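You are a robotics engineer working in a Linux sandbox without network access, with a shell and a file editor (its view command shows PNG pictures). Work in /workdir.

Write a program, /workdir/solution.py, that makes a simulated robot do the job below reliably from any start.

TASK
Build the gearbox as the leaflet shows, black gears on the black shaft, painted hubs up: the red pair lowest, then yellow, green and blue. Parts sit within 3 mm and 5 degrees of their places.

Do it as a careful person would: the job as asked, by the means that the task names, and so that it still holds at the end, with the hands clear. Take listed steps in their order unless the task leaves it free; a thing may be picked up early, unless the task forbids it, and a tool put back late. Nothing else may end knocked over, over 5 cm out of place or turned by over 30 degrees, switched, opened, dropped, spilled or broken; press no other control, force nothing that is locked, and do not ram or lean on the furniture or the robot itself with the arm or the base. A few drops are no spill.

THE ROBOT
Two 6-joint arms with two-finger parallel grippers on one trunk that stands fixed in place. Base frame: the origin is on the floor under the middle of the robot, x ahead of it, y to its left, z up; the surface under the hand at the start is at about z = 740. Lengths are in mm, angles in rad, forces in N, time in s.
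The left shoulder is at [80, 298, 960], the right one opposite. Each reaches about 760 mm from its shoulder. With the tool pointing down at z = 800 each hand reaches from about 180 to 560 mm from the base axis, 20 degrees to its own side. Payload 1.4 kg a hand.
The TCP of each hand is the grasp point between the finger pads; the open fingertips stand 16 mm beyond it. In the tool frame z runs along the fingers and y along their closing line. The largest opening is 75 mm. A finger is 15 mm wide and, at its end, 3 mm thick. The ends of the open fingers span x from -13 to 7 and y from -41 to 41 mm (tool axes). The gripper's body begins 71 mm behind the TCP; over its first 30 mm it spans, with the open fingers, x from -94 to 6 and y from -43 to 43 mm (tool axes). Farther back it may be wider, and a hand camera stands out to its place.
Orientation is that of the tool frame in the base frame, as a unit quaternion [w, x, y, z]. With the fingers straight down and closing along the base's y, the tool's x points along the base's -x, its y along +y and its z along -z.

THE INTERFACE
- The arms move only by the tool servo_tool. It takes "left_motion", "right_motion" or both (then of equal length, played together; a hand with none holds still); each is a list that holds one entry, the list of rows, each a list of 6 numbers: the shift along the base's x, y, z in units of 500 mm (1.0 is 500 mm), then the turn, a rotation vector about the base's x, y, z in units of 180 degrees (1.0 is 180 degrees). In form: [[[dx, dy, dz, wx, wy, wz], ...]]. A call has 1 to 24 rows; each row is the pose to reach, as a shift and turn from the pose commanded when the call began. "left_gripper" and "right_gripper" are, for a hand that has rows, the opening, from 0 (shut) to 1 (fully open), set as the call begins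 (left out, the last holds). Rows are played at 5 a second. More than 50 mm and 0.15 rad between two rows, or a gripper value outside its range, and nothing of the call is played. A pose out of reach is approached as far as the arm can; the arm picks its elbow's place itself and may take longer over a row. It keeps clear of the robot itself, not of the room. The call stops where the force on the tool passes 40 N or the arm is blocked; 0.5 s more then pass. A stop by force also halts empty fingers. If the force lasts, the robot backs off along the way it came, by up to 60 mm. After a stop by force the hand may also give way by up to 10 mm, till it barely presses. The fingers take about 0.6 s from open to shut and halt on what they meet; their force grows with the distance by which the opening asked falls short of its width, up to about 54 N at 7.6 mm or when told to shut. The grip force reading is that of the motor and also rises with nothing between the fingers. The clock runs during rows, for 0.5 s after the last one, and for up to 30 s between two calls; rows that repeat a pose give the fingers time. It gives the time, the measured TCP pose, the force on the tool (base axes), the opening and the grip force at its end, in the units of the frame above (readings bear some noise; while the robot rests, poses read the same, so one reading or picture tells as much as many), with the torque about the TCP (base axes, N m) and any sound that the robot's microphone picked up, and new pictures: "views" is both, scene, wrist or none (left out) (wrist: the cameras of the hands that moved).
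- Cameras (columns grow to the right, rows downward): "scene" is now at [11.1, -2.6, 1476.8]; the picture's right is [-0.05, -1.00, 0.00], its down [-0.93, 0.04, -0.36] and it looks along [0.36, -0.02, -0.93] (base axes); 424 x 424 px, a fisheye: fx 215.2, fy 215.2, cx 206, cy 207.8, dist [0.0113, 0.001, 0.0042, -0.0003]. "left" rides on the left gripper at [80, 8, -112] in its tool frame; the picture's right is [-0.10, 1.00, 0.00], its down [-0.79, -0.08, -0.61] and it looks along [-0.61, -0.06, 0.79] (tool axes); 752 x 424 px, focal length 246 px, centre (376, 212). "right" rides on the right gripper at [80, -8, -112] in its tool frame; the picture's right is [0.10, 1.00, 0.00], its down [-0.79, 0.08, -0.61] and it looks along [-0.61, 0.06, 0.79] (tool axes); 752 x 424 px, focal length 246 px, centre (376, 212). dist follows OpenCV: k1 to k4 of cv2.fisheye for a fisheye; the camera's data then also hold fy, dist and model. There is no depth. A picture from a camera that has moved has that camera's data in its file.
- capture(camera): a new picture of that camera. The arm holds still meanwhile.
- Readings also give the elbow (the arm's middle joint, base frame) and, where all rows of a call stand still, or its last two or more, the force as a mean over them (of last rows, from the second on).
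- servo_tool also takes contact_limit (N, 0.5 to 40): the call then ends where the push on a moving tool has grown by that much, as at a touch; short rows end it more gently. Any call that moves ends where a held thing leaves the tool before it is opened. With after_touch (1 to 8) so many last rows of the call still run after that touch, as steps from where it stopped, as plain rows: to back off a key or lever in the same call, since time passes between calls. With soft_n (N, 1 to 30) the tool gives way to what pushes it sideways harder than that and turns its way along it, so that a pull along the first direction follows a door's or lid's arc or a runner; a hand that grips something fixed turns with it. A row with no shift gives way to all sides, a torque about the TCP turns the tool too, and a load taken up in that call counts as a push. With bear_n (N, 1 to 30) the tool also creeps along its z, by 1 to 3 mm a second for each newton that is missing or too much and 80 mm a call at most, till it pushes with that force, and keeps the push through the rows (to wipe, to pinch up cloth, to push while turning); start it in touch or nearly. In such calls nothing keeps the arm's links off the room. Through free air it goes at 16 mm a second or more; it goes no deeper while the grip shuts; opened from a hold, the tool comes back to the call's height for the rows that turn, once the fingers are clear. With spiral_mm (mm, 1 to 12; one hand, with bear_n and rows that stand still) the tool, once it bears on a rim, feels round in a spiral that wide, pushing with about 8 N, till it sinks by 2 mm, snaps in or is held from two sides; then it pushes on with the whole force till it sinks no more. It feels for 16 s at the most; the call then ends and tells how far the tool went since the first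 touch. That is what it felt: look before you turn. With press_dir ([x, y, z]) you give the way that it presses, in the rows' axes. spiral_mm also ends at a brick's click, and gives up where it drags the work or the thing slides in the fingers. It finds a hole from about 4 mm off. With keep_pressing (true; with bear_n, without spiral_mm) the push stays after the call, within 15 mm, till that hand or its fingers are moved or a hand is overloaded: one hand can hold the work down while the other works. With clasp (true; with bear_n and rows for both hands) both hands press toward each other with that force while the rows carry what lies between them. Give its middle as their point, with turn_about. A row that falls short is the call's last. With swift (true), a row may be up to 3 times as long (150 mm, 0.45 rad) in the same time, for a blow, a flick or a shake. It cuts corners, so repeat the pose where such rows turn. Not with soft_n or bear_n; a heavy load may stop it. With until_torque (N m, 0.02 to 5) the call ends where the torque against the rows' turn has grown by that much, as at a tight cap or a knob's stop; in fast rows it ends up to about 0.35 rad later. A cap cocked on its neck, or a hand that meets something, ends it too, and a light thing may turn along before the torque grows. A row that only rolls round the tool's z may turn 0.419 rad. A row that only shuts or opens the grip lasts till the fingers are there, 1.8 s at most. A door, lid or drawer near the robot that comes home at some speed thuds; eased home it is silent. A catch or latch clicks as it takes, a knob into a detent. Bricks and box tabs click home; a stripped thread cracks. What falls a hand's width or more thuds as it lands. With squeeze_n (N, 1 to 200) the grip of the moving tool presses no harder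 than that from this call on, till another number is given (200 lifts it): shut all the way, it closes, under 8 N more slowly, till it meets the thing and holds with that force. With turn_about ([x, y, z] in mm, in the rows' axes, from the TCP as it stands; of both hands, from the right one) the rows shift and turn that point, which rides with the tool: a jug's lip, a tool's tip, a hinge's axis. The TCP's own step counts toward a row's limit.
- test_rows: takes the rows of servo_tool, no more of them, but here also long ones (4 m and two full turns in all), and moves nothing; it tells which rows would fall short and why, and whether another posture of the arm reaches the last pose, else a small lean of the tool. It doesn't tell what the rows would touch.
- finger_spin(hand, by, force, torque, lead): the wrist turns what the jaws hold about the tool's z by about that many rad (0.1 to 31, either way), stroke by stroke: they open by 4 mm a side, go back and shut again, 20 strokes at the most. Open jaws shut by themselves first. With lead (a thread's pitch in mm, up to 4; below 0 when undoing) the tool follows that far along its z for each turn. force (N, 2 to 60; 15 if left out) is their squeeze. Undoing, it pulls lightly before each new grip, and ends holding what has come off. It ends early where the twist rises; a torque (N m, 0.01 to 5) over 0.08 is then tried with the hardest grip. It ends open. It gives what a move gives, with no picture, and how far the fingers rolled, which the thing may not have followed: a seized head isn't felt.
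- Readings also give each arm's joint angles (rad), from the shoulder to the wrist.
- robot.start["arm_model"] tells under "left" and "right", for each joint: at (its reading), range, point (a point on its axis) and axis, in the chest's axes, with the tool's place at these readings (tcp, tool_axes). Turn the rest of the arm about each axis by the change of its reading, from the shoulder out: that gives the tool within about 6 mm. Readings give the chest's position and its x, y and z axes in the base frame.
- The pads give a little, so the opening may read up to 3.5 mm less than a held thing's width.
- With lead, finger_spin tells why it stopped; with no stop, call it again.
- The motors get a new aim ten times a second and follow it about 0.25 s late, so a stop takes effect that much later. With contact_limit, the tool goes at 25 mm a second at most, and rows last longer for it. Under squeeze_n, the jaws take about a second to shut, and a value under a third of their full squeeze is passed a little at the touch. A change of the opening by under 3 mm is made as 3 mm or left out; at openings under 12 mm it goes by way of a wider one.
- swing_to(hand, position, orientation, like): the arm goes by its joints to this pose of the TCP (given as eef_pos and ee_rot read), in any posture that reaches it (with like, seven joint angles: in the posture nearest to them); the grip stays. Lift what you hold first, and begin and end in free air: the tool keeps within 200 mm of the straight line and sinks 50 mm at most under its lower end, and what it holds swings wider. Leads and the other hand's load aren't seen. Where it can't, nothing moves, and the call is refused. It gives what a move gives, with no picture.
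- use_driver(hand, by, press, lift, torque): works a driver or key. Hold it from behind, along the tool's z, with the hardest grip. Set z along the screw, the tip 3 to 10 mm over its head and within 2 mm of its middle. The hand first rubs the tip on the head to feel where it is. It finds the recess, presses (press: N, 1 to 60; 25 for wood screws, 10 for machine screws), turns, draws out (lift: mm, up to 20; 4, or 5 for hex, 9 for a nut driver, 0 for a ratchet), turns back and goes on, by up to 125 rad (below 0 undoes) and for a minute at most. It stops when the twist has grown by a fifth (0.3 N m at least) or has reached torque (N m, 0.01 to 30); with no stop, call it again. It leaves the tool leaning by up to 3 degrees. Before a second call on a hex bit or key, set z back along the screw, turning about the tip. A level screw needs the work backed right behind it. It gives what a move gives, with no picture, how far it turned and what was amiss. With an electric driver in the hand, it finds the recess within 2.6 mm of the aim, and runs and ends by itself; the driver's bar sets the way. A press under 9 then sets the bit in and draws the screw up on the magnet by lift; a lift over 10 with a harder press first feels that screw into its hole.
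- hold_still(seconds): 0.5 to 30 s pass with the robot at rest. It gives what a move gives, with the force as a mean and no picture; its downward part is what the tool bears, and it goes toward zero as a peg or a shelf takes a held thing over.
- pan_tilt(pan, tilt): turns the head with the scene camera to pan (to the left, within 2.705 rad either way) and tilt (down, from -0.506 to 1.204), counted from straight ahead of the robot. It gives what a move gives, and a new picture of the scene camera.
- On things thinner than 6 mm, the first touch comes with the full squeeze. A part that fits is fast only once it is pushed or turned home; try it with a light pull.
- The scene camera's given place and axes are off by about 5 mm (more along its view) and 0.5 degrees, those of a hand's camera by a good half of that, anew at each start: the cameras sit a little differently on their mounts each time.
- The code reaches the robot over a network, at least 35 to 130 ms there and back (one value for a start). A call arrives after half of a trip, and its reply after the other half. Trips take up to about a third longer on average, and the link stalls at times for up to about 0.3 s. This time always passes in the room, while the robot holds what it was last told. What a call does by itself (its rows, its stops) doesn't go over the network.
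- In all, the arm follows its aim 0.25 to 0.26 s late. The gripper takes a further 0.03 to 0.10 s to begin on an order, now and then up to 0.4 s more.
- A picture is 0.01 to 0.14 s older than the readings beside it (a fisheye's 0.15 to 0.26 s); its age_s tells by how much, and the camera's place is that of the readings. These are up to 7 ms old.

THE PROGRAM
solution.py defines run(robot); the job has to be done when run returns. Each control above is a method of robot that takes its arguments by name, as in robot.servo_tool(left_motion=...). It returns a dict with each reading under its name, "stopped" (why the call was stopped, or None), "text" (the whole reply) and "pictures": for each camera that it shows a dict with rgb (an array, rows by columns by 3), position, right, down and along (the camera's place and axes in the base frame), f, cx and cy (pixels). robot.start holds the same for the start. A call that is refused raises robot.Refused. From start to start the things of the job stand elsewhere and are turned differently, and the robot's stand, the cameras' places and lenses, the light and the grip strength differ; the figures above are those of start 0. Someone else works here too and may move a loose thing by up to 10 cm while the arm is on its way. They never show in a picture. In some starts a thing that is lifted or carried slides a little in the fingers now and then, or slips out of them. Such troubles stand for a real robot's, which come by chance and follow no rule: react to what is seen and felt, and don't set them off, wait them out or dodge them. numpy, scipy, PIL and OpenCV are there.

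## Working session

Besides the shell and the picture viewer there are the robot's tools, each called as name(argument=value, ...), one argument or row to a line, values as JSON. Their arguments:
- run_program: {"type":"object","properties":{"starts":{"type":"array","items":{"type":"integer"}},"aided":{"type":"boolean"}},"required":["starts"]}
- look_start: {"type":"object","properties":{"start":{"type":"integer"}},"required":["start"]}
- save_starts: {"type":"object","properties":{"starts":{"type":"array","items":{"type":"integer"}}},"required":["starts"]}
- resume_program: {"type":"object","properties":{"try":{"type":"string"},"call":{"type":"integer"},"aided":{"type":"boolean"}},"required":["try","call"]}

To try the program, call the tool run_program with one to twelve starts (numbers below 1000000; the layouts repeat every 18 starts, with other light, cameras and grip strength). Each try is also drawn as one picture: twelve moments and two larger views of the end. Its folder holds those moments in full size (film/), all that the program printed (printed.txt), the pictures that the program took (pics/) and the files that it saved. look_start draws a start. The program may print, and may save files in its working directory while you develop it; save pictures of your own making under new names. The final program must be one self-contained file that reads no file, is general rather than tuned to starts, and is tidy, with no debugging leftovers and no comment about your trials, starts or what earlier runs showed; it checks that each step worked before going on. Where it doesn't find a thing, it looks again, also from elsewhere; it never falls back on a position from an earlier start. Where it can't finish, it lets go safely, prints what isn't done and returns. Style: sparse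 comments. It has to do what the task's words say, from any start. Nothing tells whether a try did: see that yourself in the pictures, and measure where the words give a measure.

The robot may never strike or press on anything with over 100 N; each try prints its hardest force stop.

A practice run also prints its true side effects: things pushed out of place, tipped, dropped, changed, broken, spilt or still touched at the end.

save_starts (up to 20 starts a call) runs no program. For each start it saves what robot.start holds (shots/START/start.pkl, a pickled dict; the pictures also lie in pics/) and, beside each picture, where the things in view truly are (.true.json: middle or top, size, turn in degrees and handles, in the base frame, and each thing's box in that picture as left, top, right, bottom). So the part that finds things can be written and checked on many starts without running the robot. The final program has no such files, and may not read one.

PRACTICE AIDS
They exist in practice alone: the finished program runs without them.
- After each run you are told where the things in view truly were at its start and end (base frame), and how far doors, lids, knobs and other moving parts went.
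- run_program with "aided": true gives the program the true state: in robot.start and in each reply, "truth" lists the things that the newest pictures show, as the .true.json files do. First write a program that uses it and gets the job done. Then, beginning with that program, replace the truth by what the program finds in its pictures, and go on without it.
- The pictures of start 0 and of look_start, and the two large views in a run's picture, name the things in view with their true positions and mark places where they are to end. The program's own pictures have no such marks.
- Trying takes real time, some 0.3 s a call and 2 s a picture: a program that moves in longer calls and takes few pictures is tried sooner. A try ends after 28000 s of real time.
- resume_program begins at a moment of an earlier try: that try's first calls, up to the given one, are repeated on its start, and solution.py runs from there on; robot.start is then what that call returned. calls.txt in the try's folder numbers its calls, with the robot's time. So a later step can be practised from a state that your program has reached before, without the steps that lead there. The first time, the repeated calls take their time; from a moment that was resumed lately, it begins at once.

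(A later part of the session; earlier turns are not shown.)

```bash
cd /workdir; sed -n 1440,1810p solution.py
```

```text
        return [self.look_at(arm, point + LEFT * arm.side * y, -0.003 * arm.side * y) for y in (-90, 10, 110)]

    def survey(self, arm, shift=0):
        return [self.look_at(arm, [x + shift, arm.side * (y + shift), 0], arm.side * turn * (-1 if shift else 1)) for x, y, turn in LOOKOUTS]

    def find_board(self):
        for arm in self.arms:
            must(arm.follow(np.linspace(arm.q, PARKED, 10)[1:], opening=FULL_OPENING, rest=0))
        for pan in (0.0, 0.3, -0.3):
            board, quality = find_board(self.robot.pan_tilt(pan=pan, tilt=1.0)['pictures']['scene'])
            if quality > 0.5:
                for arm in self.arms:
                    arm.board = board
                return
        raise Failed('the board is not in sight')

    def calibrate(self, arm):
        shots, views = [], []
        for turn, distance in ((0.3 * arm.side, 330), (-0.4 * arm.side, 300)):
            self.swing(arm, self.view_pose(arm, [0, 0, 20], turn, distance), views='wrist')
            shots.append(arm.reply)
        arm.fit_mount([(reply['pictures'][arm.name], reply[arm.name + '_gripper_width']) for reply in shots])
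        for reply in shots:
            arm.read(reply)
            views.append(self.look(arm))
        return views


class Job(Cell):
    def __init__(self, robot):
        super().__init__(robot)
        self.steps, self.decoys = leaflet_steps(), []
        self.random, self.mishaps, self.trouble = np.random.default_rng(0), 0, None

    def missing(self):
        kinds = [step.kind for step in self.steps]
        for part in self.parts:
            kinds.remove(part.kind)
        return kinds

    def allowed(self, x):
        ok = (x[..., 0] > ZONE[0]) & (x[..., 0] < ZONE[1]) & (np.abs(x[..., 1]) < ZONE[2])
        for spot in self.decoys:
            ok &= np.linalg.norm(x[..., :2] - spot[:2], axis=-1) > 8
        return ok

    def take_stock(self):
        self.find_board()
        views = [view for arm in self.arms[::-1] for view in self.calibrate(arm) + self.survey(arm)]
        self.leaflet = Finder(views, fixture_hulls()).leaflet()
        self.find_missing(views, 0.1)

    def find_missing(self, views, least):
        for kind, home in HOLDERS:
            if kind in self.missing() and all(np.linalg.norm(part.at[:3, 3] - home[:3, 3]) > 10 for part in self.parts):
                self.parts += self.finder(views).in_holder(kind, home, max(least - 0.15, 0))
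        self.parts += self.finder(views).find(self.missing(), self.allowed, least)

    def review(self, views, least):
        """Drops the loose parts that new views no longer show, and finds those that are missing."""
        for part in [part for part in self.parts if not part.fitted]:
            finder = self.finder(views, part)
            if finder.score(part.kind, part.at[None])[1][0] > 0.8 and finder.polish(part.kind, part.at, part.vague)[0] < 0:
                self.parts.remove(part)
        self.find_missing(views, least)

    def seek(self, kind, near=None, floor=0.0):
        """Looks for a missing part: first where it was last, then everywhere, then everywhere from other sides."""
        views = [] if near is None else self.look_around(near * [1, 1, 0])
        for least, shift in ((0.3, None), (0.18, 0), (0.08, 35)):
            if shift is not None:
                views = views[-8:] + [view for arm in self.arms for view in self.survey(arm, shift)]
            if views:
                self.review(views, max(least, floor))
            if kind not in self.missing():
                return True
        return False

    def study(self, part):
        """Finds a loose part anew in views of its own, all round the place where it was thought to be."""
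        kind, centre = part.kind, part.centre
        finder = self.finder(self.look_around(centre), part)
        merit, share, at = finder.polish(kind, part.at, part.vague)
        if kind is PLATE or part.tilt > 5 or (merit < 0.7 and (share < 0.6 or merit < 0.2)):
            other = finder.search(kind, lambda x: self.allowed(x) & (np.linalg.norm(x[..., :2] - centre[:2], axis=-1) < 125), centre[:2])
            if other[0] > merit + (0.25 if part.vague < 1 else -0.1):
                (merit, at), part.vague = other, 2.5
        part.at, part.studied, part.doubted = finder.drum_ends(at) if kind is DRUM else at, True, False
        part.vague = min(part.vague, 1.5 if merit > 0.4 else 2.5)
        if merit < 0.1:
            self.parts.remove(part)
            self.decoys.append(centre)
            raise Failed(f'the {kind.name} is not where it was seen')

    def sight(self, part, view):
        """Refines a loose part's pose in a close view; it fails if the part does not show there."""
        finder = self.finder([view], part)
        merit, share, at = finder.polish(part.kind, part.at, part.vague)
        if share < 0.5 and merit < (-0.35 if part.studied else 0.0) and finder.score(part.kind, at[None])[1][0] > 0.15:
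            raise Failed(f'the {part.kind.name} has moved')
        if share > 0.58 or merit > 0.2:
            part.at = at

    def pick(self, part, move):
        arm, part.at, part.doubted = move.arm, move.start, True
        self.swing(arm, self.aloft(arm, part.at @ move.tool), views='wrist', opening=open_to(move.width))
        self.sight(part, self.look(arm))
        must(arm.line(arm.within_reach(shifted(part.at @ move.tool, UP * 35)), views='wrist'))
        self.sight(part, self.look(arm))
        goal = part.at @ move.tool
        if part.kind is WASHER and part.at[2, 3] < ground_level(part.centre[None])[0] + 2:
            goal = shifted(goal, -UP * (1 + ground_gap(carry(goal, hand_points(arm.width)), self.leaflet).min()))
        back = unit(UP - goal[:3, 1] * goal[2, 1])
        must(arm.line(shifted(goal, back * 12), step=12))
        if not arm.settle(goal, PAD, 1.3, back * 9):
            raise Failed(f'the fingers did not get round the {part.kind.name}')
        arm.grip(0, 6)
        if abs(arm.width - move.width + 1) > 4:
            arm.grip(open_to(move.width))
            raise Failed(f'the fingers missed the {part.kind.name}')
        self.held, self.holder, self.in_hand = part, arm, inverse(arm.hand()) @ part.at
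        part.vague, part.studied = 5.0 if part.tilt > 60 else part.vague if part.kind.long else 2.5, False
        self.in_hand[1, 3] -= (self.in_hand @ move.tool @ np.r_[PAD, 1])[1]
        must(arm.line(shifted(arm.hand(), back * 25), step=8, rest=0))

    def held_pose(self):
        return self.holder.hand() @ self.in_hand

    def possible_slides(self, hand):
        """How far down the held part may have slid: till it hangs by its tip, and at least till it fits between the fingers."""
        part, points = self.held, self.held.outline()
        overlap = carry(hand @ self.in_hand, points)[:, 2] - carry(hand, hand_points(0))[:, 2].min()
        excess = 2 * np.hypot(points[:, 0], points[:, 1]) - self.holder.width
        least = (overlap[part.kind.tall & (excess > 8)] - 2).max(initial=-8 if part.vague > 3 else -1.5)
        return np.arange(least, overlap[excess > -1].max(initial=max(least + 2, 1.5)), 0.5)

    def measure_held(self, view):
        """Finds how the part really sits in the fingers: its slide and swivel, then the rest. Returns how well it shows there."""
        part, solids, tries, expected = self.held, self.solids(self.held), [], view.hand @ self.in_hand
        slides, pried = self.possible_slides(view.hand), part.vague > 3 and part.kind.tall
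        for swivel in 0.08 * np.arange(-3, 4) if part.kind is PLATE else 0.04 * np.arange(-15, 16) if pried else [0]:
            turn = view.hand @ pose(PAD, about(LEFT, swivel)) @ pose(-PAD) @ inverse(view.hand)
            part.at, down = turn @ expected, -turn[:3, 2]
            scores = slide_scores(part, view, slides, down, solids) + 0.08 * np.exp(-0.5 * slides ** 2) * (swivel == 0)
            best = np.argmax(scores - 0.004 * slides)
            part.at = shifted(part.at, down * slides[best])
            sides = view.strength(facing_edges(part, view, part.kind.edges, solids)).mean() - 0.15 * (swivel != 0) if pried else 0
            tries.append((scores[best] - 0.004 * slides[best] + sides, scores[best], swivel, part.at))
        _, score, swivel, rough = max(tries, key=lambda t: t[0])
        slid = (score > 0.32 or slides[0] > 0) and np.linalg.norm(pose_gap(rough, expected) / [3, 3, 2.5, 0.05, 0.05, 0.05]) > 1
        part.at = rough = rough if slid else expected
        closing, depth = view.hand[:3, 1], 1.2 if slid else min(part.vague, 1.2 if part.kind.long else 2.5)
        axes = np.kron(np.eye(2), np.c_[unit(np.cross(closing, rough[:3, 2])), closing, rough[:3, 2]])
        spread = doubt([depth, 0.5, 2 if part.vague > 3 else 0.8], [1, 0.2, 0.01] if part.kind.long else [1, 1.5, 1])
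        share = fit_part(part, [view], axes @ spread @ axes.T, solids, (4, 3, 2, 1.5), held=True)
        part.at = part.at if share > 0.3 else rough
        self.in_hand, part.vague = inverse(view.hand) @ part.at, part.vague if pried and abs(swivel) > 0.1 else min(part.vague, 2.5)
        return score

    def best_place(self, places, extra, rise=25):
        arm = self.holder
        cost, hands = best_hands(arm, places, extra, inverse(self.in_hand)[None], np.array([arm.width + 6]), self.around(self.held), rise)
        return cost[0], hands[0] @ self.in_hand

    def let_go(self, **options):
        arm, self.held = self.holder, None
        arm.grip(arm.width + 8)
        must(arm.line(arm.within_reach(shifted(arm.hand(), UP * 45)), step=12, **options))

    def set_down(self, end, rest):
        arm, part = self.holder, self.held
        self.travel(arm, shifted(end, UP * (25 + self.slack())) @ inverse(self.in_hand), views='wrist')
        view = self.look(arm)
        if rest[2, 2] > 0.9:
            self.measure_held(view)
        arm.line(shifted(end, UP * 6) @ inverse(self.in_hand), step=10)
        arm.line(shifted(end, -UP * 2) @ inverse(self.in_hand), step=3, free=False, contact_limit=10)
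        part.at, part.vague, part.doubted = rest, 2.5, min(rest[2, 2], end[2, 2]) < 0.99 or part.kind.tall
        self.let_go(rest=0)

    def put_aside(self):
        """Sets the held part down at a free spot, in whatever way the grasp allows."""
        part, posts = self.held, self.around(self.held)[0]
        ways = []
        for rest, slanting in stations(part.kind, self.holder.board, posts, False):
            places = np.r_[rest, slanting]
            cost, end = self.best_place(places, falls(places) + 2 - 2 * abs(rest[0, 2, 2]))
            ways.append((cost, end if np.isfinite(cost) else rest[0], rest[0]))
        cost, end, rest = min(ways, key=lambda way: way[0])
        if not np.isfinite(cost):
            end = pose(rest[:3, 3], self.held_pose()[:3, :3])
            end[2, 3] -= carry(end @ inverse(self.in_hand), self.carried_points(self.holder))[:, 2].min()
        self.set_down(end, rest)

    def insert(self, step, end, farther):
        """One try at bringing the held part into its place, aiming so much farther from the camera.

        Tells whether it is in far enough to be let go.
        """
        arm = self.holder
        entry = shifted(end, UP * (step.at[2, 3] + step.depth - end[2, 3]))
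        self.travel(arm, shifted(entry, UP * (22 + self.slack())) @ inverse(self.in_hand), views='wrist')
        view, planned = self.look(arm), self.in_hand
        clear = self.measure_held(view)
        if clear < 0.28 and self.mishaps < 3:
            raise Failed(f'the {step.kind.name} does not show as it should in the fingers')
        change = np.linalg.norm(pose_gap(self.in_hand, planned) / [4, 4, 4, 0.12, 0.12, 0.12])
        if change > 3 and step.kind.tall:
            raise Failed(f'the {step.kind.name} has slid in the fingers')
        if change > 1:
            return False
        if step.onto:
            spindle = Part(step.onto.kind, step.onto.at)
            if fit_part(spindle, [view], doubt([0.5, 0.5, 0.3], [0.8, 0.8, 0.01]), self.solids(step.onto.part)) > 0.15:
                step.onto.part.at, entry[:2, 3] = spindle.at, carry(spindle.at, UP[None] * spindle.kind.height)[0, :2]
        entry = shifted(entry, farther * unit((entry[:3, 3] - view.eye) * [1, 1, 0]))
        tool = inverse(self.in_hand)
        if not arm.settle(shifted(entry, UP * 3) @ tool, self.in_hand[:3, 3], 0.8):
            return False
        first = shifted(entry, -UP * min(6, entry[2, 3] - end[2, 3] + 2))
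        stopped = arm.line(first @ tool, step=2, free=False)
        if stopped or self.held_pose()[2, 3] > entry[2, 3] - 2.5:
            arm.grip(None, 3, bear_n=10, spiral_mm=4, press_dir=[0, 0, -1])
        if self.on_line(entry) and self.held_pose()[2, 3] < entry[2, 3] - 1.5 and self.push_home(step, end, entry):
            return True
        self.held.vague = 3.5
        must(arm.line(shifted(arm.hand(), UP * (entry[2, 3] + 15 - self.held_pose()[2, 3])), step=8, rest=0, free=False))
        return False

    def on_line(self, place):
        return np.linalg.norm(self.held_pose()[:2, 3] - place[:2, 3]) < 8

    def push_home(self, step, end, entry):
        """Lowers the held part until it is in far enough; one that cannot slide on by itself, until it is felt to sit."""
        enough = end[2, 3] + 2.5 if step.onto is None else entry[2, 3] - 7
        for beyond in (0 if step.onto else 4, 9, 15):
            stopped = self.holder.line(shifted(end, -UP * beyond) @ inverse(self.in_hand), step=4, free=False, contact_limit=14)
            foot = self.held_pose()[:3, 3]
            if not self.holding():
                raise Failed(f'the {step.kind.name} slipped out')
            jammed = self.holder.reply[self.holder.name + '_force'][2] > 19 and foot[2] > enough
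            if jammed or not self.on_line(end):
                return False
            if foot[2] < enough and (step.slide or stopped or foot[2] > end[2, 3] - beyond + 1.5):
                break
        return foot[2] < enough

    def fit(self, step, end):
        arm, part = self.holder, self.held
        for farther in (0, -1.5, -4, 2.5, -6.5, 0):
            if self.insert(step, end, farther):
                break
            cost, end = self.best_place(*step.places(), step.depth + 10)
            if not np.isfinite(cost):
                raise Failed(f'the {part.kind.name} has shifted in the fingers')
        else:
            raise Failed(f'the {part.kind.name} did not go in')
        part.at, part.fitted, step.part = step.at, True, part
        self.let_go(views='wrist')
        self.check(step, [self.look(arm)])

    def rests_at(self, step, views):
        """How well the fitted part shows on its way in, and how far above its place."""
        part, best = step.part, (-1.0, 0.0)
        play = 0.7 + 0.02 * step.at[2, 3] * bool(step.onto)
        for lift in np.arange(0, step.depth + 3, 4.0):
            part.at = shifted(step.at, UP * lift)
            share = fit_part(part, views, doubt([play, play, 1.5], [1, 1, 1]), self.solids(part), (2 + 2 * play, 3, 2, 1.5))
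            best = max(best, ((share + clarity(part, views, self.solids(part))) / 2 - 0.15 * (lift > 0), part.at[2, 3] - step.at[2, 3]))
            if best[0] > 0.6:
                break
        part.at = step.at
        filled = min(hole_brightness(step.at[:3, 3] + UP * step.depth, views) / 0.48, 1) if part.kind is DOWEL else 1
        return best[0] * filled ** 2, best[1]

    def check(self, step, views):
        """Makes sure by sight that the part sits in its place; if not, it counts as loose again."""
        part = step.part
        sure, lift = self.rests_at(step, views)
        if sure < 0.5 or lift > 2:
            sure, lift = self.rests_at(step, self.look_around(part.centre))
        if sure > 0.35 and lift > 2.5:
            part.at, part.vague, part.fitted, step.part = shifted(step.at, UP * lift), 0.4, False, None
            part.studied, part.doubted = True, False
            raise Failed(f'the {part.kind.name} is not all the way down')
        if sure < 0.4:
            self.parts.remove(part)
            if self.seek(part.kind, floor=0.45) or sure < (0.28 if step.onto else 0.36):
                step.part = None
                raise Failed(f'the {part.kind.name} is not in its place')
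            self.parts.append(part)
            print(f'The {part.kind.name} shows only faintly in its place, but nowhere else.')

    def holding(self):
        return self.held is not None and self.holder.width > 3

    def recover(self):
        """After a failed move: finds a part that has fallen, or sets down one that is still held."""
        if self.held:
            self.holder.grip(None, 3)
        if self.holding():
            self.put_aside()
        elif self.held:
            part, near, self.held = self.held, self.held_pose()[:3, 3], None
            self.parts.remove(part)
            self.decoys = []
            self.seek(part.kind, near)

    def loose(self, kind):
        return [part for part in self.parts if part.kind is kind and not part.fitted]

    def advance(self, step):
        """Makes one move toward finishing the step."""
        if not self.loose(step.kind) and not self.seek(step.kind):
            self.decoys = []
            raise Failed(f'no {step.kind.name} is in sight')
        for part in sorted(self.loose(step.kind), key=lambda p: np.linalg.norm(p.centre - 5 * step.at[:3, 3])):
            if part.doubted:
                self.study(part)
            move = plan_move(self.arms, part, step, self.around(part), lambda n: self.random.random(n) * 0.5 * max(self.mishaps - 1, 0))
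            if move:
                self.pick(part, move)
                return self.fit(step, move.end) if move.rest is None else self.set_down(move.end, move.rest)
            part.doubted = True
        raise Failed(f'no {step.kind.name} can be taken')

    def attempt(self, *actions):
        """Tells whether the actions ran through."""
        try:
            for action in actions:
                action()
            return True
        except (Failed, self.robot.Refused) as trouble:
            print('Setback:', trouble)
            self.mishaps, self.trouble = self.mishaps + 1, trouble
            return False

    def build(self):
        if not self.parts and not any(self.attempt(self.take_stock) for _ in range(3)):
            return
        for step in self.steps:
            self.mishaps, self.decoys = 0, []
            for _ in range(16):
                if not step.part and self.mishaps < 9:
                    self.attempt(self.recover, lambda: self.advance(step))
            if not step.part:
                return

    def finish(self):
        undone = [step.kind.name for step in self.steps if not step.part]
        print(f'Not fitted ({self.trouble}): ' + ', '.join(undone) if undone else 'The gearbox is built.')
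        for _ in range(3):
            if self.holding():
                self.attempt(self.put_aside)
        for arm in self.arms:
            if not any(self.attempt(lambda: self.park(arm)) for _ in range(3)):
                print(f'The {arm.name} arm could not be parked: {self.trouble}')


def run(robot):
    cv2.setNumThreads(1)
    job = Job(robot)
    try:
        job.build()
    except (ArithmeticError, LookupError, ValueError) as error:
        job.trouble = error
    job.finish()
```

run_program(
  starts=[108,109,110,111,112,113,114,115,116,117,118,119],
  aided=false,
)

```text
start 108: the program ran to its end; ended at 815 s after 365 calls; force stops 0; side effects: none; picture: runs/035_start108/film.png
truly, at the start (base frame, mm): ball bearing middle [348.0, 295.0, 759.0], turned 147.0 degrees; main shaft middle [624.0, 210.0, 804.0], turned -90.0 degrees; thrust washer middle [624.0, 285.0, 763.0], turned -90.0 degrees; dowel pin middle [506.0, 290.0, 765.0], turned 117.0 degrees; ball bearing middle [348.0, -16.0, 759.0], turned -30.0 degrees; output shaft middle [624.0, -90.0, 801.0], turned -90.0 degrees; thrust washer middle [624.0, -165.0, 763.0], turned -90.0 degrees; largest silver gear middle [457.0, -227.0, 760.0], turned 23.0 degrees; small black gear middle [589.0, 381.0, 760.0], turned 66.0 degrees; large silver gear middle [570.0, -304.0, 760.0], turned 147.0 degrees; large black gear middle [353.0, 234.0, 760.0], turned -56.0 degrees; small silver gear middle [554.0, -109.0, 760.0], turned -110.0 degrees; largest black gear middle [377.0, 127.0, 760.0], turned -127.0 degrees; smallest silver gear middle [400.0, -94.0, 760.0], turned -107.0 degrees; shift drum middle [380.0, -203.0, 799.0], turned -87.0 degrees; end plate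 middle [459.0, 411.0, 770.0], turned 0.0 degrees
truly, at the end (base frame, mm): main shaft middle [519.0, 80.0, 818.0], turned -110.0 degrees; dowel pin middle [519.0, 133.0, 846.0], turned 100.0 degrees; output shaft middle [519.0, 39.0, 815.0], turned -80.0 degrees; dowel pin middle [519.0, -15.0, 846.0], turned -97.0 degrees; largest silver gear middle [519.0, 39.0, 795.0], turned 25.0 degrees; small black gear middle [519.0, 80.0, 808.0], turned -1.0 degrees; large silver gear middle [519.0, 38.0, 808.0], turned -143.0 degrees; large black gear middle [519.0, 80.0, 821.0], turned -99.0 degrees; small silver gear middle [519.0, 39.0, 821.0], turned -87.0 degrees; largest black gear middle [519.0, 80.0, 834.0], turned -146.0 degrees; smallest silver gear middle [519.0, 38.0, 834.0], turned -111.0 degrees; shift drum middle [569.0, 60.0, 815.0], turned -49.0 degrees; end plate middle [541.0, 59.0, 851.0], turned -90.0 degrees
The gearbox is built.

start 109: the program ran to its end; ended at 997 s after 438 calls; force stops 0; side effects: none; picture: runs/035_start109/film.png
truly, at the start (base frame, mm): ball bearing middle [384.0, -34.0, 759.0], turned -76.0 degrees; main shaft middle [624.0, 60.0, 804.0], turned -90.0 degrees; dowel pin middle [484.0, 145.0, 765.0], turned -2.0 degrees; ball bearing middle [375.0, -168.0, 759.0], turned 155.0 degrees; output shaft middle [624.0, -240.0, 801.0], turned -90.0 degrees; thrust washer middle [624.0, -315.0, 763.0], turned -90.0 degrees; dowel pin middle [325.0, -338.0, 751.0], turned -61.0 degrees; smallest black gear middle [431.0, 342.0, 752.0], turned 178.0 degrees; largest silver gear middle [506.0, -414.0, 760.0], turned 102.0 degrees; small black gear middle [448.0, 50.0, 760.0], turned 76.0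 degrees; large silver gear middle [345.0, -395.0, 760.0], turned 36.0 degrees; large black gear middle [586.0, 281.0, 760.0], turned -38.0 degrees; small silver gear middle [681.0, -432.0, 756.0], turned -70.0 degrees; largest black gear middle [354.0, 47.0, 760.0], turned -36.0 degrees; smallest silver gear middle [327.0, -243.0, 755.0], turned 15.0 degrees; shift drum middle [585.0, -503.0, 799.0], turned 4.0 degrees
truly, at the end (base frame, mm): ball bearing middle [519.0, -69.0, 783.0], turned 163.0 degrees; main shaft middle [519.0, -69.0, 818.0], turned -110.0 degrees; thrust washer middle [519.0, -69.0, 842.0], turned -119.0 degrees; output shaft middle [519.0, -111.0, 815.0], turned -79.0 degrees; thrust washer middle [518.0, -111.0, 842.0], turned -70.0 degrees; dowel pin middle [519.0, -164.0, 846.0], turned -36.0 degrees; smallest black gear middle [519.0, -69.0, 795.0], turned 36.0 degrees; largest silver gear middle [519.0, -111.0, 795.0], turned -179.0 degrees; small black gear middle [519.0, -69.0, 808.0], turned 99.0 degrees; large silver gear middle [519.0, -111.0, 808.0], turned 123.0 degrees; large black gear middle [519.0, -69.0, 821.0], turned -90.0 degrees; small silver gear middle [518.0, -111.0, 821.0], turned -3.0 degrees; largest black gear middle [519.0, -69.0, 834.0], turned -48.0 degrees; smallest silver gear middle [519.0, -111.0, 834.0], turned 64.0 degrees; shift drum middle [569.0, -90.0, 815.0], turned 37.0 degrees; end plate middle [540.0, -89.0, 851.0], turned -90.0 degrees
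Setback: the ball bearing has moved
Setback: the fingers missed the silver gear with the green hub
The gearbox is built.

start 110: the program ran to its end; ended at 925 s after 418 calls; force stops 0; side effects: none; picture: runs/035_start110/film.png
truly, at the start (base frame, mm): ball bearing middle [411.0, 108.0, 759.0], turned 87.0 degrees; main shaft middle [624.0, 160.0, 804.0], turned -90.0 degrees; thrust washer middle [624.0, 235.0, 763.0], turned -90.0 degrees; dowel pin middle [422.0, 68.0, 765.0], turned 73.0 degrees; ball bearing middle [372.0, -113.0, 759.0], turned -179.0 degrees; thrust washer middle [624.0, -215.0, 763.0], turned -90.0 degrees; dowel pin middle [577.0, -262.0, 765.0], turned 51.0 degrees; smallest black gear middle [350.0, 216.0, 760.0], turned 173.0 degrees; largest silver gear middle [357.0, -312.0, 760.0], turned 165.0 degrees; small black gear middle [424.0, 175.0, 760.0], turned -111.0 degrees; large silver gear middle [658.0, -303.0, 760.0], turned 166.0 degrees; large black gear middle [638.0, 344.0, 760.0], turned 171.0 degrees; small silver gear middle [537.0, -378.0, 760.0], turned -99.0 degrees; largest black gear middle [450.0, 443.0, 755.0], turned -118.0 degrees; smallest silver gear middle [390.0, -34.0, 760.0], turned -20.0 degrees; shift drum middle [494.0, -318.0, 799.0], turned -166.0 degrees
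truly, at the end (base frame, mm): main shaft middle [519.0, 31.0, 818.0], turned -109.0 degrees; dowel pin middle [519.0, 84.0, 846.0], turned 79.0 degrees; output shaft middle [519.0, -12.0, 815.0], turned -70.0 degrees; dowel pin middle [519.0, -64.0, 846.0], turned 68.0 degrees; largest silver gear middle [519.0, -11.0, 795.0], turned -117.0 degrees; large silver gear middle [519.0, -12.0, 808.0], turned -104.0 degrees; large black gear middle [519.0, 31.0, 821.0], turned 131.0 degrees; small silver gear middle [519.0, -12.0, 821.0], turned -14.0 degrees; largest black gear middle [519.0, 31.0, 834.0], turned 123.0 degrees; smallest silver gear middle [519.0, -11.0, 834.0], turned -7.0 degrees; shift drum middle [569.0, 10.0, 814.0], turned -111.0 degrees; end plate middle [540.0, 9.0, 851.0], turned -90.0 degrees
Setback: stopped in row 6 (left hand): the held thing left the tool
Setback: stopped in row 6 (left hand): the held thing left the tool
The gearbox is built.

start 111: the program ran to its end; ended at 1073 s after 453 calls; force stops 0; side effects: none; picture: runs/035_start111/film.png
truly, at the start (base frame, mm): ball bearing middle [515.0, 299.0, 759.0], turned -179.0 degrees; main shaft middle [624.0, 210.0, 804.0], turned -90.0 degrees; thrust washer middle [624.0, 285.0, 763.0], turned -90.0 degrees; dowel pin middle [529.0, 250.0, 765.0], turned -44.0 degrees; ball bearing middle [505.0, -291.0, 759.0], turned 168.0 degrees; output shaft middle [624.0, -90.0, 801.0], turned -90.0 degrees; smallest black gear middle [306.0, 303.0, 746.0], turned 93.0 degrees; largest silver gear middle [391.0, -40.0, 760.0], turned 51.0 degrees; small black gear middle [582.0, 229.0, 760.0], turned 73.0 degrees; large silver gear middle [517.0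, -144.0, 760.0], turned 173.0 degrees; large black gear middle [347.0, 125.0, 760.0], turned -72.0 degrees; small silver gear middle [326.0, -148.0, 755.0], turned 171.0 degrees; largest black gear middle [406.0, 140.0, 760.0], turned 91.0 degrees; smallest silver gear middle [628.0, -229.0, 760.0], turned 2.0 degrees; shift drum middle [391.0, -228.0, 799.0], turned -23.0 degrees; end plate middle [459.0, 411.0, 770.0], turned 0.0 degrees
truly, at the end (base frame, mm): main shaft middle [519.0, 81.0, 818.0], turned -110.0 degrees; dowel pin middle [519.0, 134.0, 846.0], turned -53.0 degrees; output shaft middle [520.0, 39.0, 815.0], turned -72.0 degrees; dowel pin middle [520.0, -14.0, 846.0], turned 34.0 degrees; largest silver gear middle [520.0, 39.0, 795.0], turned 85.0 degrees; small black gear middle [519.0, 81.0, 808.0], turned 28.0 degrees; large silver gear middle [520.0, 39.0, 808.0], turned -126.0 degrees; large black gear middle [519.0, 81.0, 821.0], turned -80.0 degrees; small silver gear middle [519.0, 39.0, 821.0], turned -149.0 degrees; largest black gear middle [519.0, 81.0, 834.0], turned 81.0 degrees; smallest silver gear middle [520.0, 39.0, 834.0], turned 22.0 degrees; shift drum middle [570.0, 60.0, 814.0], turned 1.0 degrees; end plate middle [541.0, 60.0, 851.0], turned -90.0 degrees
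Setback: the black gear with the green hub has moved
The gearbox is built.

start 112: the program ran to its end; ended at 1181 s after 539 calls; force stops 0; side effects: none; picture: runs/035_start112/film.png
truly, at the start (base frame, mm): ball bearing middle [520.0, 231.0, 759.0], turned -176.0 degrees; main shaft middle [674.0, 160.0, 804.0], turned -90.0 degrees; thrust washer middle [674.0, 235.0, 763.0], turned -90.0 degrees; dowel pin middle [407.0, 211.0, 765.0], turned -169.0 degrees; ball bearing middle [382.0, -4.0, 755.0], turned -179.0 degrees; thrust washer middle [674.0, -215.0, 763.0], turned -90.0 degrees; dowel pin middle [454.0, 19.0, 765.0], turned 35.0 degrees; smallest black gear middle [437.0, 278.0, 760.0], turned 83.0 degrees; largest silver gear middle [524.0, -339.0, 760.0], turned -42.0 degrees; small black gear middle [709.0, 372.0, 760.0], turned 76.0 degrees; large silver gear middle [384.0, -242.0, 759.0], turned -26.0 degrees; large black gear middle [544.0, 167.0, 760.0], turned 47.0 degrees; small silver gear middle [624.0, -296.0, 760.0], turned 60.0 degrees; largest black gear middle [410.0, 96.0, 760.0], turned -117.0 degrees; smallest silver gear middle [734.0, -351.0, 754.0], turned 105.0 degrees; shift drum middle [460.0, -188.0, 799.0], turned 44.0 degrees
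truly, at the end (base frame, mm): main shaft middle [570.0, 31.0, 818.0], turned -110.0 degrees; dowel pin middle [569.0, 84.0, 846.0], turned -175.0 degrees; output shaft middle [570.0, -11.0, 815.0], turned -79.0 degrees; dowel pin middle [570.0, -64.0, 846.0], turned 30.0 degrees; largest silver gear middle [570.0, -11.0, 795.0], turned 18.0 degrees; large silver gear middle [570.0, -11.0, 808.0], turned 55.0 degrees; large black gear middle [569.0, 31.0, 821.0], turned 19.0 degrees; small silver gear middle [570.0, -11.0, 821.0], turned 108.0 degrees; largest black gear middle [569.0, 31.0, 834.0], turned -114.0 degrees; smallest silver gear middle [570.0, -11.0, 834.0], turned 155.0 degrees; shift drum middle [620.0, 10.0, 814.0], turned 171.0 degrees; end plate middle [591.0, 10.0, 851.0], turned -90.0 degrees
Setback: stopped in row 5 (left hand): the held thing left the tool
Setback: stopped in row 6 (left hand): the held thing left the tool
Setback: no silver gear with the blue hub can be taken
Setback: stopped in row 5 (right hand): the held thing left the tool
The gearbox is built.

start 113: the program ran to its end; ended at 993 s after 434 calls; force stops 0; side effects: none; picture: runs/035_start113/film.png
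truly, at the start (base frame, mm): ball bearing middle [463.0, 134.0, 759.0], turned 35.0 degrees; main shaft middle [624.0, 110.0, 804.0], turned -90.0 degrees; thrust washer middle [624.0, 185.0, 763.0], turned -90.0 degrees; dowel pin middle [390.0, 232.0, 765.0], turned -126.0 degrees; ball bearing middle [516.0, -388.0, 759.0], turned 55.0 degrees; output shaft middle [624.0, -190.0, 801.0], turned -90.0 degrees; thrust washer middle [624.0, -265.0, 763.0], turned -90.0 degrees; dowel pin middle [641.0, -55.0, 765.0], turned 174.0 degrees; smallest black gear middle [584.0, 140.0, 760.0], turned -179.0 degrees; largest silver gear middle [342.0, -196.0, 760.0], turned 18.0 degrees; small black gear middle [331.0, 22.0, 755.0], turned -35.0 degrees; large silver gear middle [370.0, -357.0, 760.0], turned -147.0 degrees; large black gear middle [534.0, 128.0, 760.0], turned -102.0 degrees; small silver gear middle [644.0, -422.0, 760.0], turned -93.0 degrees; largest black gear middle [343.0, 100.0, 760.0], turned -42.0 degrees; smallest silver gear middle [334.0, -73.0, 758.0], turned 153.0 degrees
truly, at the end (base frame, mm): ball bearing middle [520.0, -19.0, 783.0], turned -150.0 degrees; main shaft middle [520.0, -19.0, 818.0], turned -100.0 degrees; dowel pin middle [520.0, 34.0, 846.0], turned -148.0 degrees; output shaft middle [519.0, -61.0, 815.0], turned -69.0 degrees; dowel pin middle [519.0, -114.0, 846.0], turned 140.0 degrees; smallest black gear middle [520.0, -19.0, 795.0], turned -136.0 degrees; largest silver gear middle [519.0, -61.0, 795.0], turned 68.0 degrees; small black gear middle [520.0, -19.0, 808.0], turned -137.0 degrees; large silver gear middle [519.0, -61.0, 808.0], turned -71.0 degrees; large black gear middle [520.0, -18.0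, 821.0], turned -130.0 degrees; small silver gear middle [519.0, -61.0, 821.0], turned -37.0 degrees; largest black gear middle [520.0, -18.0, 834.0], turned -50.0 degrees; smallest silver gear middle [519.0, -61.0, 834.0], turned 53.0 degrees; shift drum middle [569.0, -40.0, 814.0], turned -30.0 degrees; end plate middle [541.0, -40.0, 851.0], turned -90.0 degrees
Setback: the black gear with the red hub has moved
The gearbox is built.

start 114: the program ran to its end; ended at 1113 s after 467 calls; force stops 0; side effects: none; picture: runs/035_start114/film.png
truly, at the start (base frame, mm): ball bearing middle [540.0, 303.0, 759.0], turned -39.0 degrees; main shaft middle [624.0, 210.0, 804.0], turned -90.0 degrees; thrust washer middle [624.0, 285.0, 763.0], turned -90.0 degrees; dowel pin middle [420.0, 187.0, 765.0], turned -110.0 degrees; ball bearing middle [482.0, -284.0, 759.0], turned 64.0 degrees; output shaft middle [624.0, -90.0, 801.0], turned -90.0 degrees; thrust washer middle [624.0, -165.0, 763.0], turned -90.0 degrees; smallest black gear middle [589.0, 458.0, 760.0], turned -124.0 degrees; largest silver gear middle [412.0, -110.0, 760.0], turned -25.0 degrees; small black gear middle [343.0, 185.0, 760.0], turned -110.0 degrees; large silver gear middle [384.0, 19.0, 760.0], turned 68.0 degrees; large black gear middle [553.0, 216.0, 760.0], turned -5.0 degrees; small silver gear middle [594.0, -330.0, 760.0], turned -69.0 degrees; largest black gear middle [332.0, 261.0, 757.0], turned -115.0 degrees; smallest silver gear middle [330.0, -218.0, 756.0], turned -151.0 degrees; shift drum middle [489.0, -107.0, 799.0], turned -171.0 degrees
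truly, at the end (base frame, mm): ball bearing middle [519.0, 81.0, 783.0], turned 115.0 degrees; main shaft middle [519.0, 81.0, 818.0], turned -100.0 degrees; dowel pin middle [519.0, -14.0, 846.0], turned 35.0 degrees; output shaft middle [520.0, 39.0, 815.0], turned -70.0 degrees; dowel pin middle [519.0, 134.0, 846.0], turned -148.0 degrees; smallest black gear middle [519.0, 81.0, 795.0], turned 133.0 degrees; largest silver gear middle [519.0, 39.0, 795.0], turned 4.0 degrees; small black gear middle [518.0, 81.0, 808.0], turned -150.0 degrees; large silver gear middle [520.0, 40.0, 808.0], turned 87.0 degrees; large black gear middle [519.0, 81.0, 821.0], turned -60.0 degrees; small silver gear middle [520.0, 40.0, 821.0], turned -20.0 degrees; largest black gear middle [519.0, 81.0, 834.0], turned -160.0 degrees; smallest silver gear middle [520.0, 40.0, 834.0], turned -98.0 degrees; shift drum middle [569.0, 60.0, 814.0], turned -137.0 degrees; end plate middle [541.0, 60.0, 851.0], turned -90.0 degrees
Setback: the dowel pin is not where it was seen
The gearbox is built.

start 115: the program ran to its end; ended at 950 s after 419 calls; force stops 0; side effects: none; picture: runs/035_start115/film.png
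truly, at the start (base frame, mm): ball bearing middle [451.0, 159.0, 759.0], turned -22.0 degrees; main shaft middle [624.0, 110.0, 804.0], turned -90.0 degrees; thrust washer middle [624.0, 185.0, 763.0], turned -90.0 degrees; dowel pin middle [360.0, 244.0, 765.0], turned 156.0 degrees; ball bearing middle [463.0, -261.0, 759.0], turned -93.0 degrees; dowel pin middle [425.0, -95.0, 765.0], turned -162.0 degrees; smallest black gear middle [585.0, 312.0, 760.0], turned -62.0 degrees; largest silver gear middle [447.0, -339.0, 760.0], turned -81.0 degrees; small black gear middle [576.0, 117.0, 760.0], turned 64.0 degrees; large silver gear middle [346.0, -280.0, 760.0], turned 69.0 degrees; large black gear middle [569.0, 221.0, 760.0], turned 52.0 degrees; small silver gear middle [556.0, -389.0, 760.0], turned -113.0 degrees; largest black gear middle [386.0, 46.0, 760.0], turned 61.0 degrees; smallest silver gear middle [424.0, -185.0, 760.0], turned 119.0 degrees; shift drum middle [576.0, -197.0, 799.0], turned -151.0 degrees; end plate middle [459.0, 311.0, 770.0], turned 0.0 degrees
truly, at the end (base frame, mm): ball bearing middle [519.0, -19.0, 783.0], turned -44.0 degrees; main shaft middle [519.0, -19.0, 818.0], turned -110.0 degrees; dowel pin middle [519.0, 34.0, 846.0], turned 136.0 degrees; output shaft middle [519.0, -61.0, 815.0], turned -71.0 degrees; dowel pin middle [519.0, -114.0, 846.0], turned -173.0 degrees; smallest black gear middle [519.0, -19.0, 795.0], turned -119.0 degrees; largest silver gear middle [519.0, -61.0, 795.0], turned -13.0 degrees; small black gear middle [519.0, -19.0, 808.0], turned 32.0 degrees; large silver gear middle [519.0, -61.0, 808.0], turned 139.0 degrees; large black gear middle [519.0, -19.0, 821.0], turned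 10.0 degrees; small silver gear middle [519.0, -61.0, 821.0], turned -46.0 degrees; largest black gear middle [519.0, -19.0, 834.0], turned 61.0 degrees; smallest silver gear middle [519.0, -61.0, 834.0], turned 151.0 degrees; shift drum middle [569.0, -40.0, 814.0], turned -78.0 degrees; end plate middle [541.0, -40.0, 851.0], turned -90.0 degrees
Setback: stopped in row 6 (right hand): the held thing left the tool
Setback: the silver gear with the yellow hub has moved
Setback: the shift drum has slid in the fingers
The gearbox is built.

start 116: the program ran to its end; ended at 825 s after 359 calls; force stops 0; side effects: none; picture: runs/035_start116/film.png
truly, at the start (base frame, mm): ball bearing middle [340.0, 139.0, 759.0], turned -176.0 degrees; main shaft middle [624.0, 210.0, 804.0], turned -90.0 degrees; dowel pin middle [491.0, 344.0, 765.0], turned 63.0 degrees; ball bearing middle [410.0, -119.0, 759.0], turned 154.0 degrees; output shaft middle [624.0, -90.0, 801.0], turned -90.0 degrees; dowel pin middle [479.0, -94.0, 765.0], turned -132.0 degrees; smallest black gear middle [420.0, 164.0, 760.0], turned -55.0 degrees; largest silver gear middle [443.0, -267.0, 760.0], turned -28.0 degrees; small black gear middle [500.0, 213.0, 760.0], turned 93.0 degrees; large silver gear middle [543.0, -152.0, 760.0], turned 123.0 degrees; large black gear middle [652.0, 418.0, 760.0], turned 66.0 degrees; small silver gear middle [352.0, -197.0, 760.0], turned -92.0 degrees; largest black gear middle [476.0, 276.0, 760.0], turned 17.0 degrees; smallest silver gear middle [374.0, -15.0, 760.0], turned -19.0 degrees; shift drum middle [573.0, -294.0, 799.0], turned 147.0 degrees; end plate middle [459.0, 411.0, 770.0], turned 0.0 degrees
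truly, at the end (base frame, mm): main shaft middle [519.0, 81.0, 818.0], turned -110.0 degrees; dowel pin middle [519.0, 134.0, 846.0], turned 43.0 degrees; output shaft middle [519.0, 39.0, 815.0], turned -70.0 degrees; dowel pin middle [519.0, -14.0, 846.0], turned -128.0 degrees; largest silver gear middle [519.0, 39.0, 795.0], turned 42.0 degrees; small black gear middle [519.0, 81.0, 808.0], turned 43.0 degrees; large silver gear middle [519.0, 39.0, 808.0], turned 173.0 degrees; large black gear middle [519.0, 81.0, 821.0], turned 4.0 degrees; small silver gear middle [519.0, 39.0, 821.0], turned -66.0 degrees; largest black gear middle [519.0, 81.0, 834.0], turned -28.0 degrees; smallest silver gear middle [519.0, 39.0, 834.0], turned -18.0 degrees; shift drum middle [569.0, 60.0, 814.0], turned -172.0 degrees; end plate middle [540.0, 60.0, 851.0], turned -90.0 degrees
The gearbox is built.

start 117: the program ran to its end; ended at 926 s after 416 calls; force stops 0; side effects: none; picture: runs/035_start117/film.png
truly, at the start (base frame, mm): ball bearing middle [415.0, 136.0, 759.0], turned 14.0 degrees; main shaft middle [624.0, 110.0, 804.0], turned -90.0 degrees; thrust washer middle [624.0, 185.0, 763.0], turned -90.0 degrees; dowel pin middle [475.0, 139.0, 765.0], turned -99.0 degrees; ball bearing middle [395.0, -376.0, 759.0], turned -1.0 degrees; thrust washer middle [624.0, -265.0, 763.0], turned -90.0 degrees; dowel pin middle [400.0, -72.0, 765.0], turned -159.0 degrees; smallest black gear middle [302.0, 192.0, 746.0], turned 88.0 degrees; largest silver gear middle [580.0, -434.0, 760.0], turned -148.0 degrees; small black gear middle [347.0, 28.0, 760.0], turned -15.0 degrees; large silver gear middle [402.0, -208.0, 760.0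], turned 168.0 degrees; large black gear middle [601.0, 293.0, 760.0], turned -18.0 degrees; small silver gear middle [564.0, -230.0, 760.0], turned -138.0 degrees; largest black gear middle [572.0, 217.0, 760.0], turned 20.0 degrees; smallest silver gear middle [659.0, -77.0, 760.0], turned -7.0 degrees; shift drum middle [490.0, -381.0, 799.0], turned 66.0 degrees
truly, at the end (base frame, mm): ball bearing middle [519.0, -19.0, 783.0], turned -132.0 degrees; main shaft middle [519.0, -19.0, 818.0], turned -110.0 degrees; dowel pin middle [519.0, 34.0, 846.0], turned -110.0 degrees; output shaft middle [519.0, -61.0, 815.0], turned -79.0 degrees; dowel pin middle [519.0, -114.0, 846.0], turned -165.0 degrees; smallest black gear middle [519.0, -19.0, 795.0], turned -75.0 degrees; largest silver gear middle [519.0, -61.0, 795.0], turned -75.0 degrees; small black gear middle [519.0, -19.0, 808.0], turned -28.0 degrees; large silver gear middle [519.0, -61.0, 808.0], turned -139.0 degrees; large black gear middle [519.0, -19.0, 821.0], turned -65.0 degrees; small silver gear middle [519.0, -61.0, 821.0], turned -93.0 degrees; largest black gear middle [519.0, -19.0, 834.0], turned -7.0 degrees; smallest silver gear middle [519.0, -61.0, 834.0], turned 4.0 degrees; shift drum middle [569.0, -40.0, 815.0], turned 122.0 degrees; end plate middle [541.0, -40.0, 851.0], turned -90.0 degrees
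The gearbox is built.

start 118: the program ran to its end; ended at 907 s after 429 calls; force stops 0; side effects: none; picture: runs/035_start118/film.png
truly, at the start (base frame, mm): ball bearing middle [402.0, 126.0, 759.0], turned 80.0 degrees; main shaft middle [624.0, 10.0, 804.0], turned -90.0 degrees; ball bearing middle [343.0, -302.0, 759.0], turned 134.0 degrees; output shaft middle [624.0, -290.0, 801.0], turned -90.0 degrees; thrust washer middle [624.0, -365.0, 763.0], turned -90.0 degrees; dowel pin middle [552.0, -401.0, 765.0], turned -172.0 degrees; smallest black gear middle [343.0, 137.0, 760.0], turned -127.0 degrees; largest silver gear middle [549.0, -538.0, 760.0], turned 171.0 degrees; small black gear middle [331.0, 88.0, 755.0], turned -165.0 degrees; large silver gear middle [496.0, -314.0, 760.0], turned -141.0 degrees; large black gear middle [340.0, 36.0, 760.0], turned 178.0 degrees; small silver gear middle [527.0, -451.0, 760.0], turned -4.0 degrees; largest black gear middle [653.0, -55.0, 760.0], turned 91.0 degrees; smallest silver gear middle [386.0, -152.0, 760.0], turned 72.0 degrees; shift drum middle [467.0, -457.0, 799.0], turned 81.0 degrees; end plate middle [459.0, 211.0, 770.0], turned 0.0 degrees
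truly, at the end (base frame, mm): ball bearing middle [519.0, -119.0, 783.0], turned 35.0 degrees; main shaft middle [519.0, -119.0, 818.0], turned -103.0 degrees; dowel pin middle [519.0, -66.0, 846.0], turned -59.0 degrees; output shaft middle [519.0, -161.0, 815.0], turned -65.0 degrees; dowel pin middle [519.0, -214.0, 846.0], turned -157.0 degrees; smallest black gear middle [520.0, -119.0, 795.0], turned -129.0 degrees; largest silver gear middle [519.0, -161.0, 795.0], turned -105.0 degrees; small black gear middle [520.0, -119.0, 808.0], turned 81.0 degrees; large silver gear middle [519.0, -161.0, 808.0], turned -67.0 degrees; large black gear middle [520.0, -119.0, 821.0], turned 180.0 degrees; small silver gear middle [519.0, -161.0, 821.0], turned 86.0 degrees; largest black gear middle [520.0, -119.0, 834.0], turned 114.0 degrees; smallest silver gear middle [519.0, -161.0, 834.0], turned 100.0 degrees; shift drum middle [569.0, -140.0, 814.0], turned 118.0 degrees; end plate middle [540.0, -140.0, 851.0], turned -90.0 degrees; gearbox board middle [504.0, -140.0, 758.0], turned -90.0 degrees
The gearbox is built.

start 119: the program ran to its end; ended at 1068 s after 462 calls; force stops 0; side effects: none; picture: runs/035_start119/film.png
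truly, at the start (base frame, mm): ball bearing middle [551.0, 193.0, 759.0], turned -103.0 degrees; main shaft middle [624.0, 110.0, 804.0], turned -90.0 degrees; dowel pin middle [558.0, 148.0, 765.0], turned 84.0 degrees; ball bearing middle [334.0, -241.0, 756.0], turned 60.0 degrees; output shaft middle [624.0, -190.0, 801.0], turned -90.0 degrees; thrust washer middle [624.0, -265.0, 763.0], turned -90.0 degrees; dowel pin middle [582.0, -435.0, 765.0], turned 156.0 degrees; smallest black gear middle [371.0, 173.0, 760.0], turned -164.0 degrees; largest silver gear middle [331.0, -326.0, 758.0], turned -127.0 degrees; small black gear middle [470.0, 241.0, 760.0], turned -94.0 degrees; large silver gear middle [331.0, -146.0, 757.0], turned -27.0 degrees; large black gear middle [605.0, 361.0, 760.0], turned 100.0 degrees; small silver gear middle [637.0, -429.0, 760.0], turned -172.0 degrees; largest black gear middle [459.0, 183.0, 760.0], turned -120.0 degrees; smallest silver gear middle [473.0, -384.0, 760.0], turned 83.0 degrees; shift drum middle [541.0, -392.0, 799.0], turned 25.0 degrees
truly, at the end (base frame, mm): ball bearing middle [520.0, -19.0, 783.0], turned -141.0 degrees; main shaft middle [519.0, -19.0, 818.0], turned -110.0 degrees; dowel pin middle [519.0, 34.0, 846.0], turned 90.0 degrees; output shaft middle [519.0, -61.0, 815.0], turned -69.0 degrees; dowel pin middle [519.0, -114.0, 846.0], turned -165.0 degrees; smallest black gear middle [520.0, -19.0, 795.0], turned 137.0 degrees; largest silver gear middle [519.0, -61.0, 795.0], turned -70.0 degrees; small black gear middle [519.0, -19.0, 808.0], turned -94.0 degrees; large silver gear middle [519.0, -61.0, 808.0], turned 11.0 degrees; large black gear middle [520.0, -19.0, 821.0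], turned 48.0 degrees; small silver gear middle [520.0, -61.0, 821.0], turned -125.0 degrees; largest black gear middle [520.0, -19.0, 834.0], turned -137.0 degrees; smallest silver gear middle [520.0, -61.0, 834.0], turned 145.0 degrees; shift drum middle [569.0, -40.0, 815.0], turned 86.0 degrees; end plate middle [540.0, -40.0, 851.0], turned -90.0 degrees
Setback: stopped in row 6 (left hand): the held thing left the tool
Setback: stopped in row 1 (right hand): the held thing left the tool
Setback: stopped in row 6 (left hand): the held thing left the tool
The gearbox is built.
```

```bash
cd /workdir; cp solution.py tmp/final_v2.py; cat tmp/ends.py; python3 tmp/ends.py 035; ls runs/035_start108 runs/035_start108/film
```

```text
import sys,glob,os,cv2,numpy as np
ims=[]
for r in sorted(glob.glob(f'/workdir/runs/{sys.argv[1]}_*')):
    F=sorted((f for f in glob.glob(r+'/pics/*.png') if 'scene' not in f),key=lambda f:int(os.path.basename(f).split('_')[0]))
    row=[]
    for f in (F[-2],F[-1]):
        im=cv2.imread(f)[::-1,::-1][124:424,226:526]; im=(255*(im/255)**.7).astype(np.uint8).copy()
        cv2.putText(im,r.split('start')[1],(4,16),0,.6,(0,255,255),2); row.append(im)
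    ims.append(np.vstack(row))
while len(ims)%5: ims.append(ims[0]*0)
cv2.imwrite('/workdir/tmp/a.png',np.vstack([np.hstack(ims[i:i+5]) for i in range(0,len(ims),5)]))
runs/035_start108:
calls.txt
film
film.png
pics
printed.txt
solution.py

runs/035_start108/film:
00_0s.png
01_26s.png
02_88s.png
03_117s.png
04_161s.png
05_205s.png
06_278s.png
07_347s.png
08_430s.png
09_531s.png
10_692s.png
11_815s.png
```

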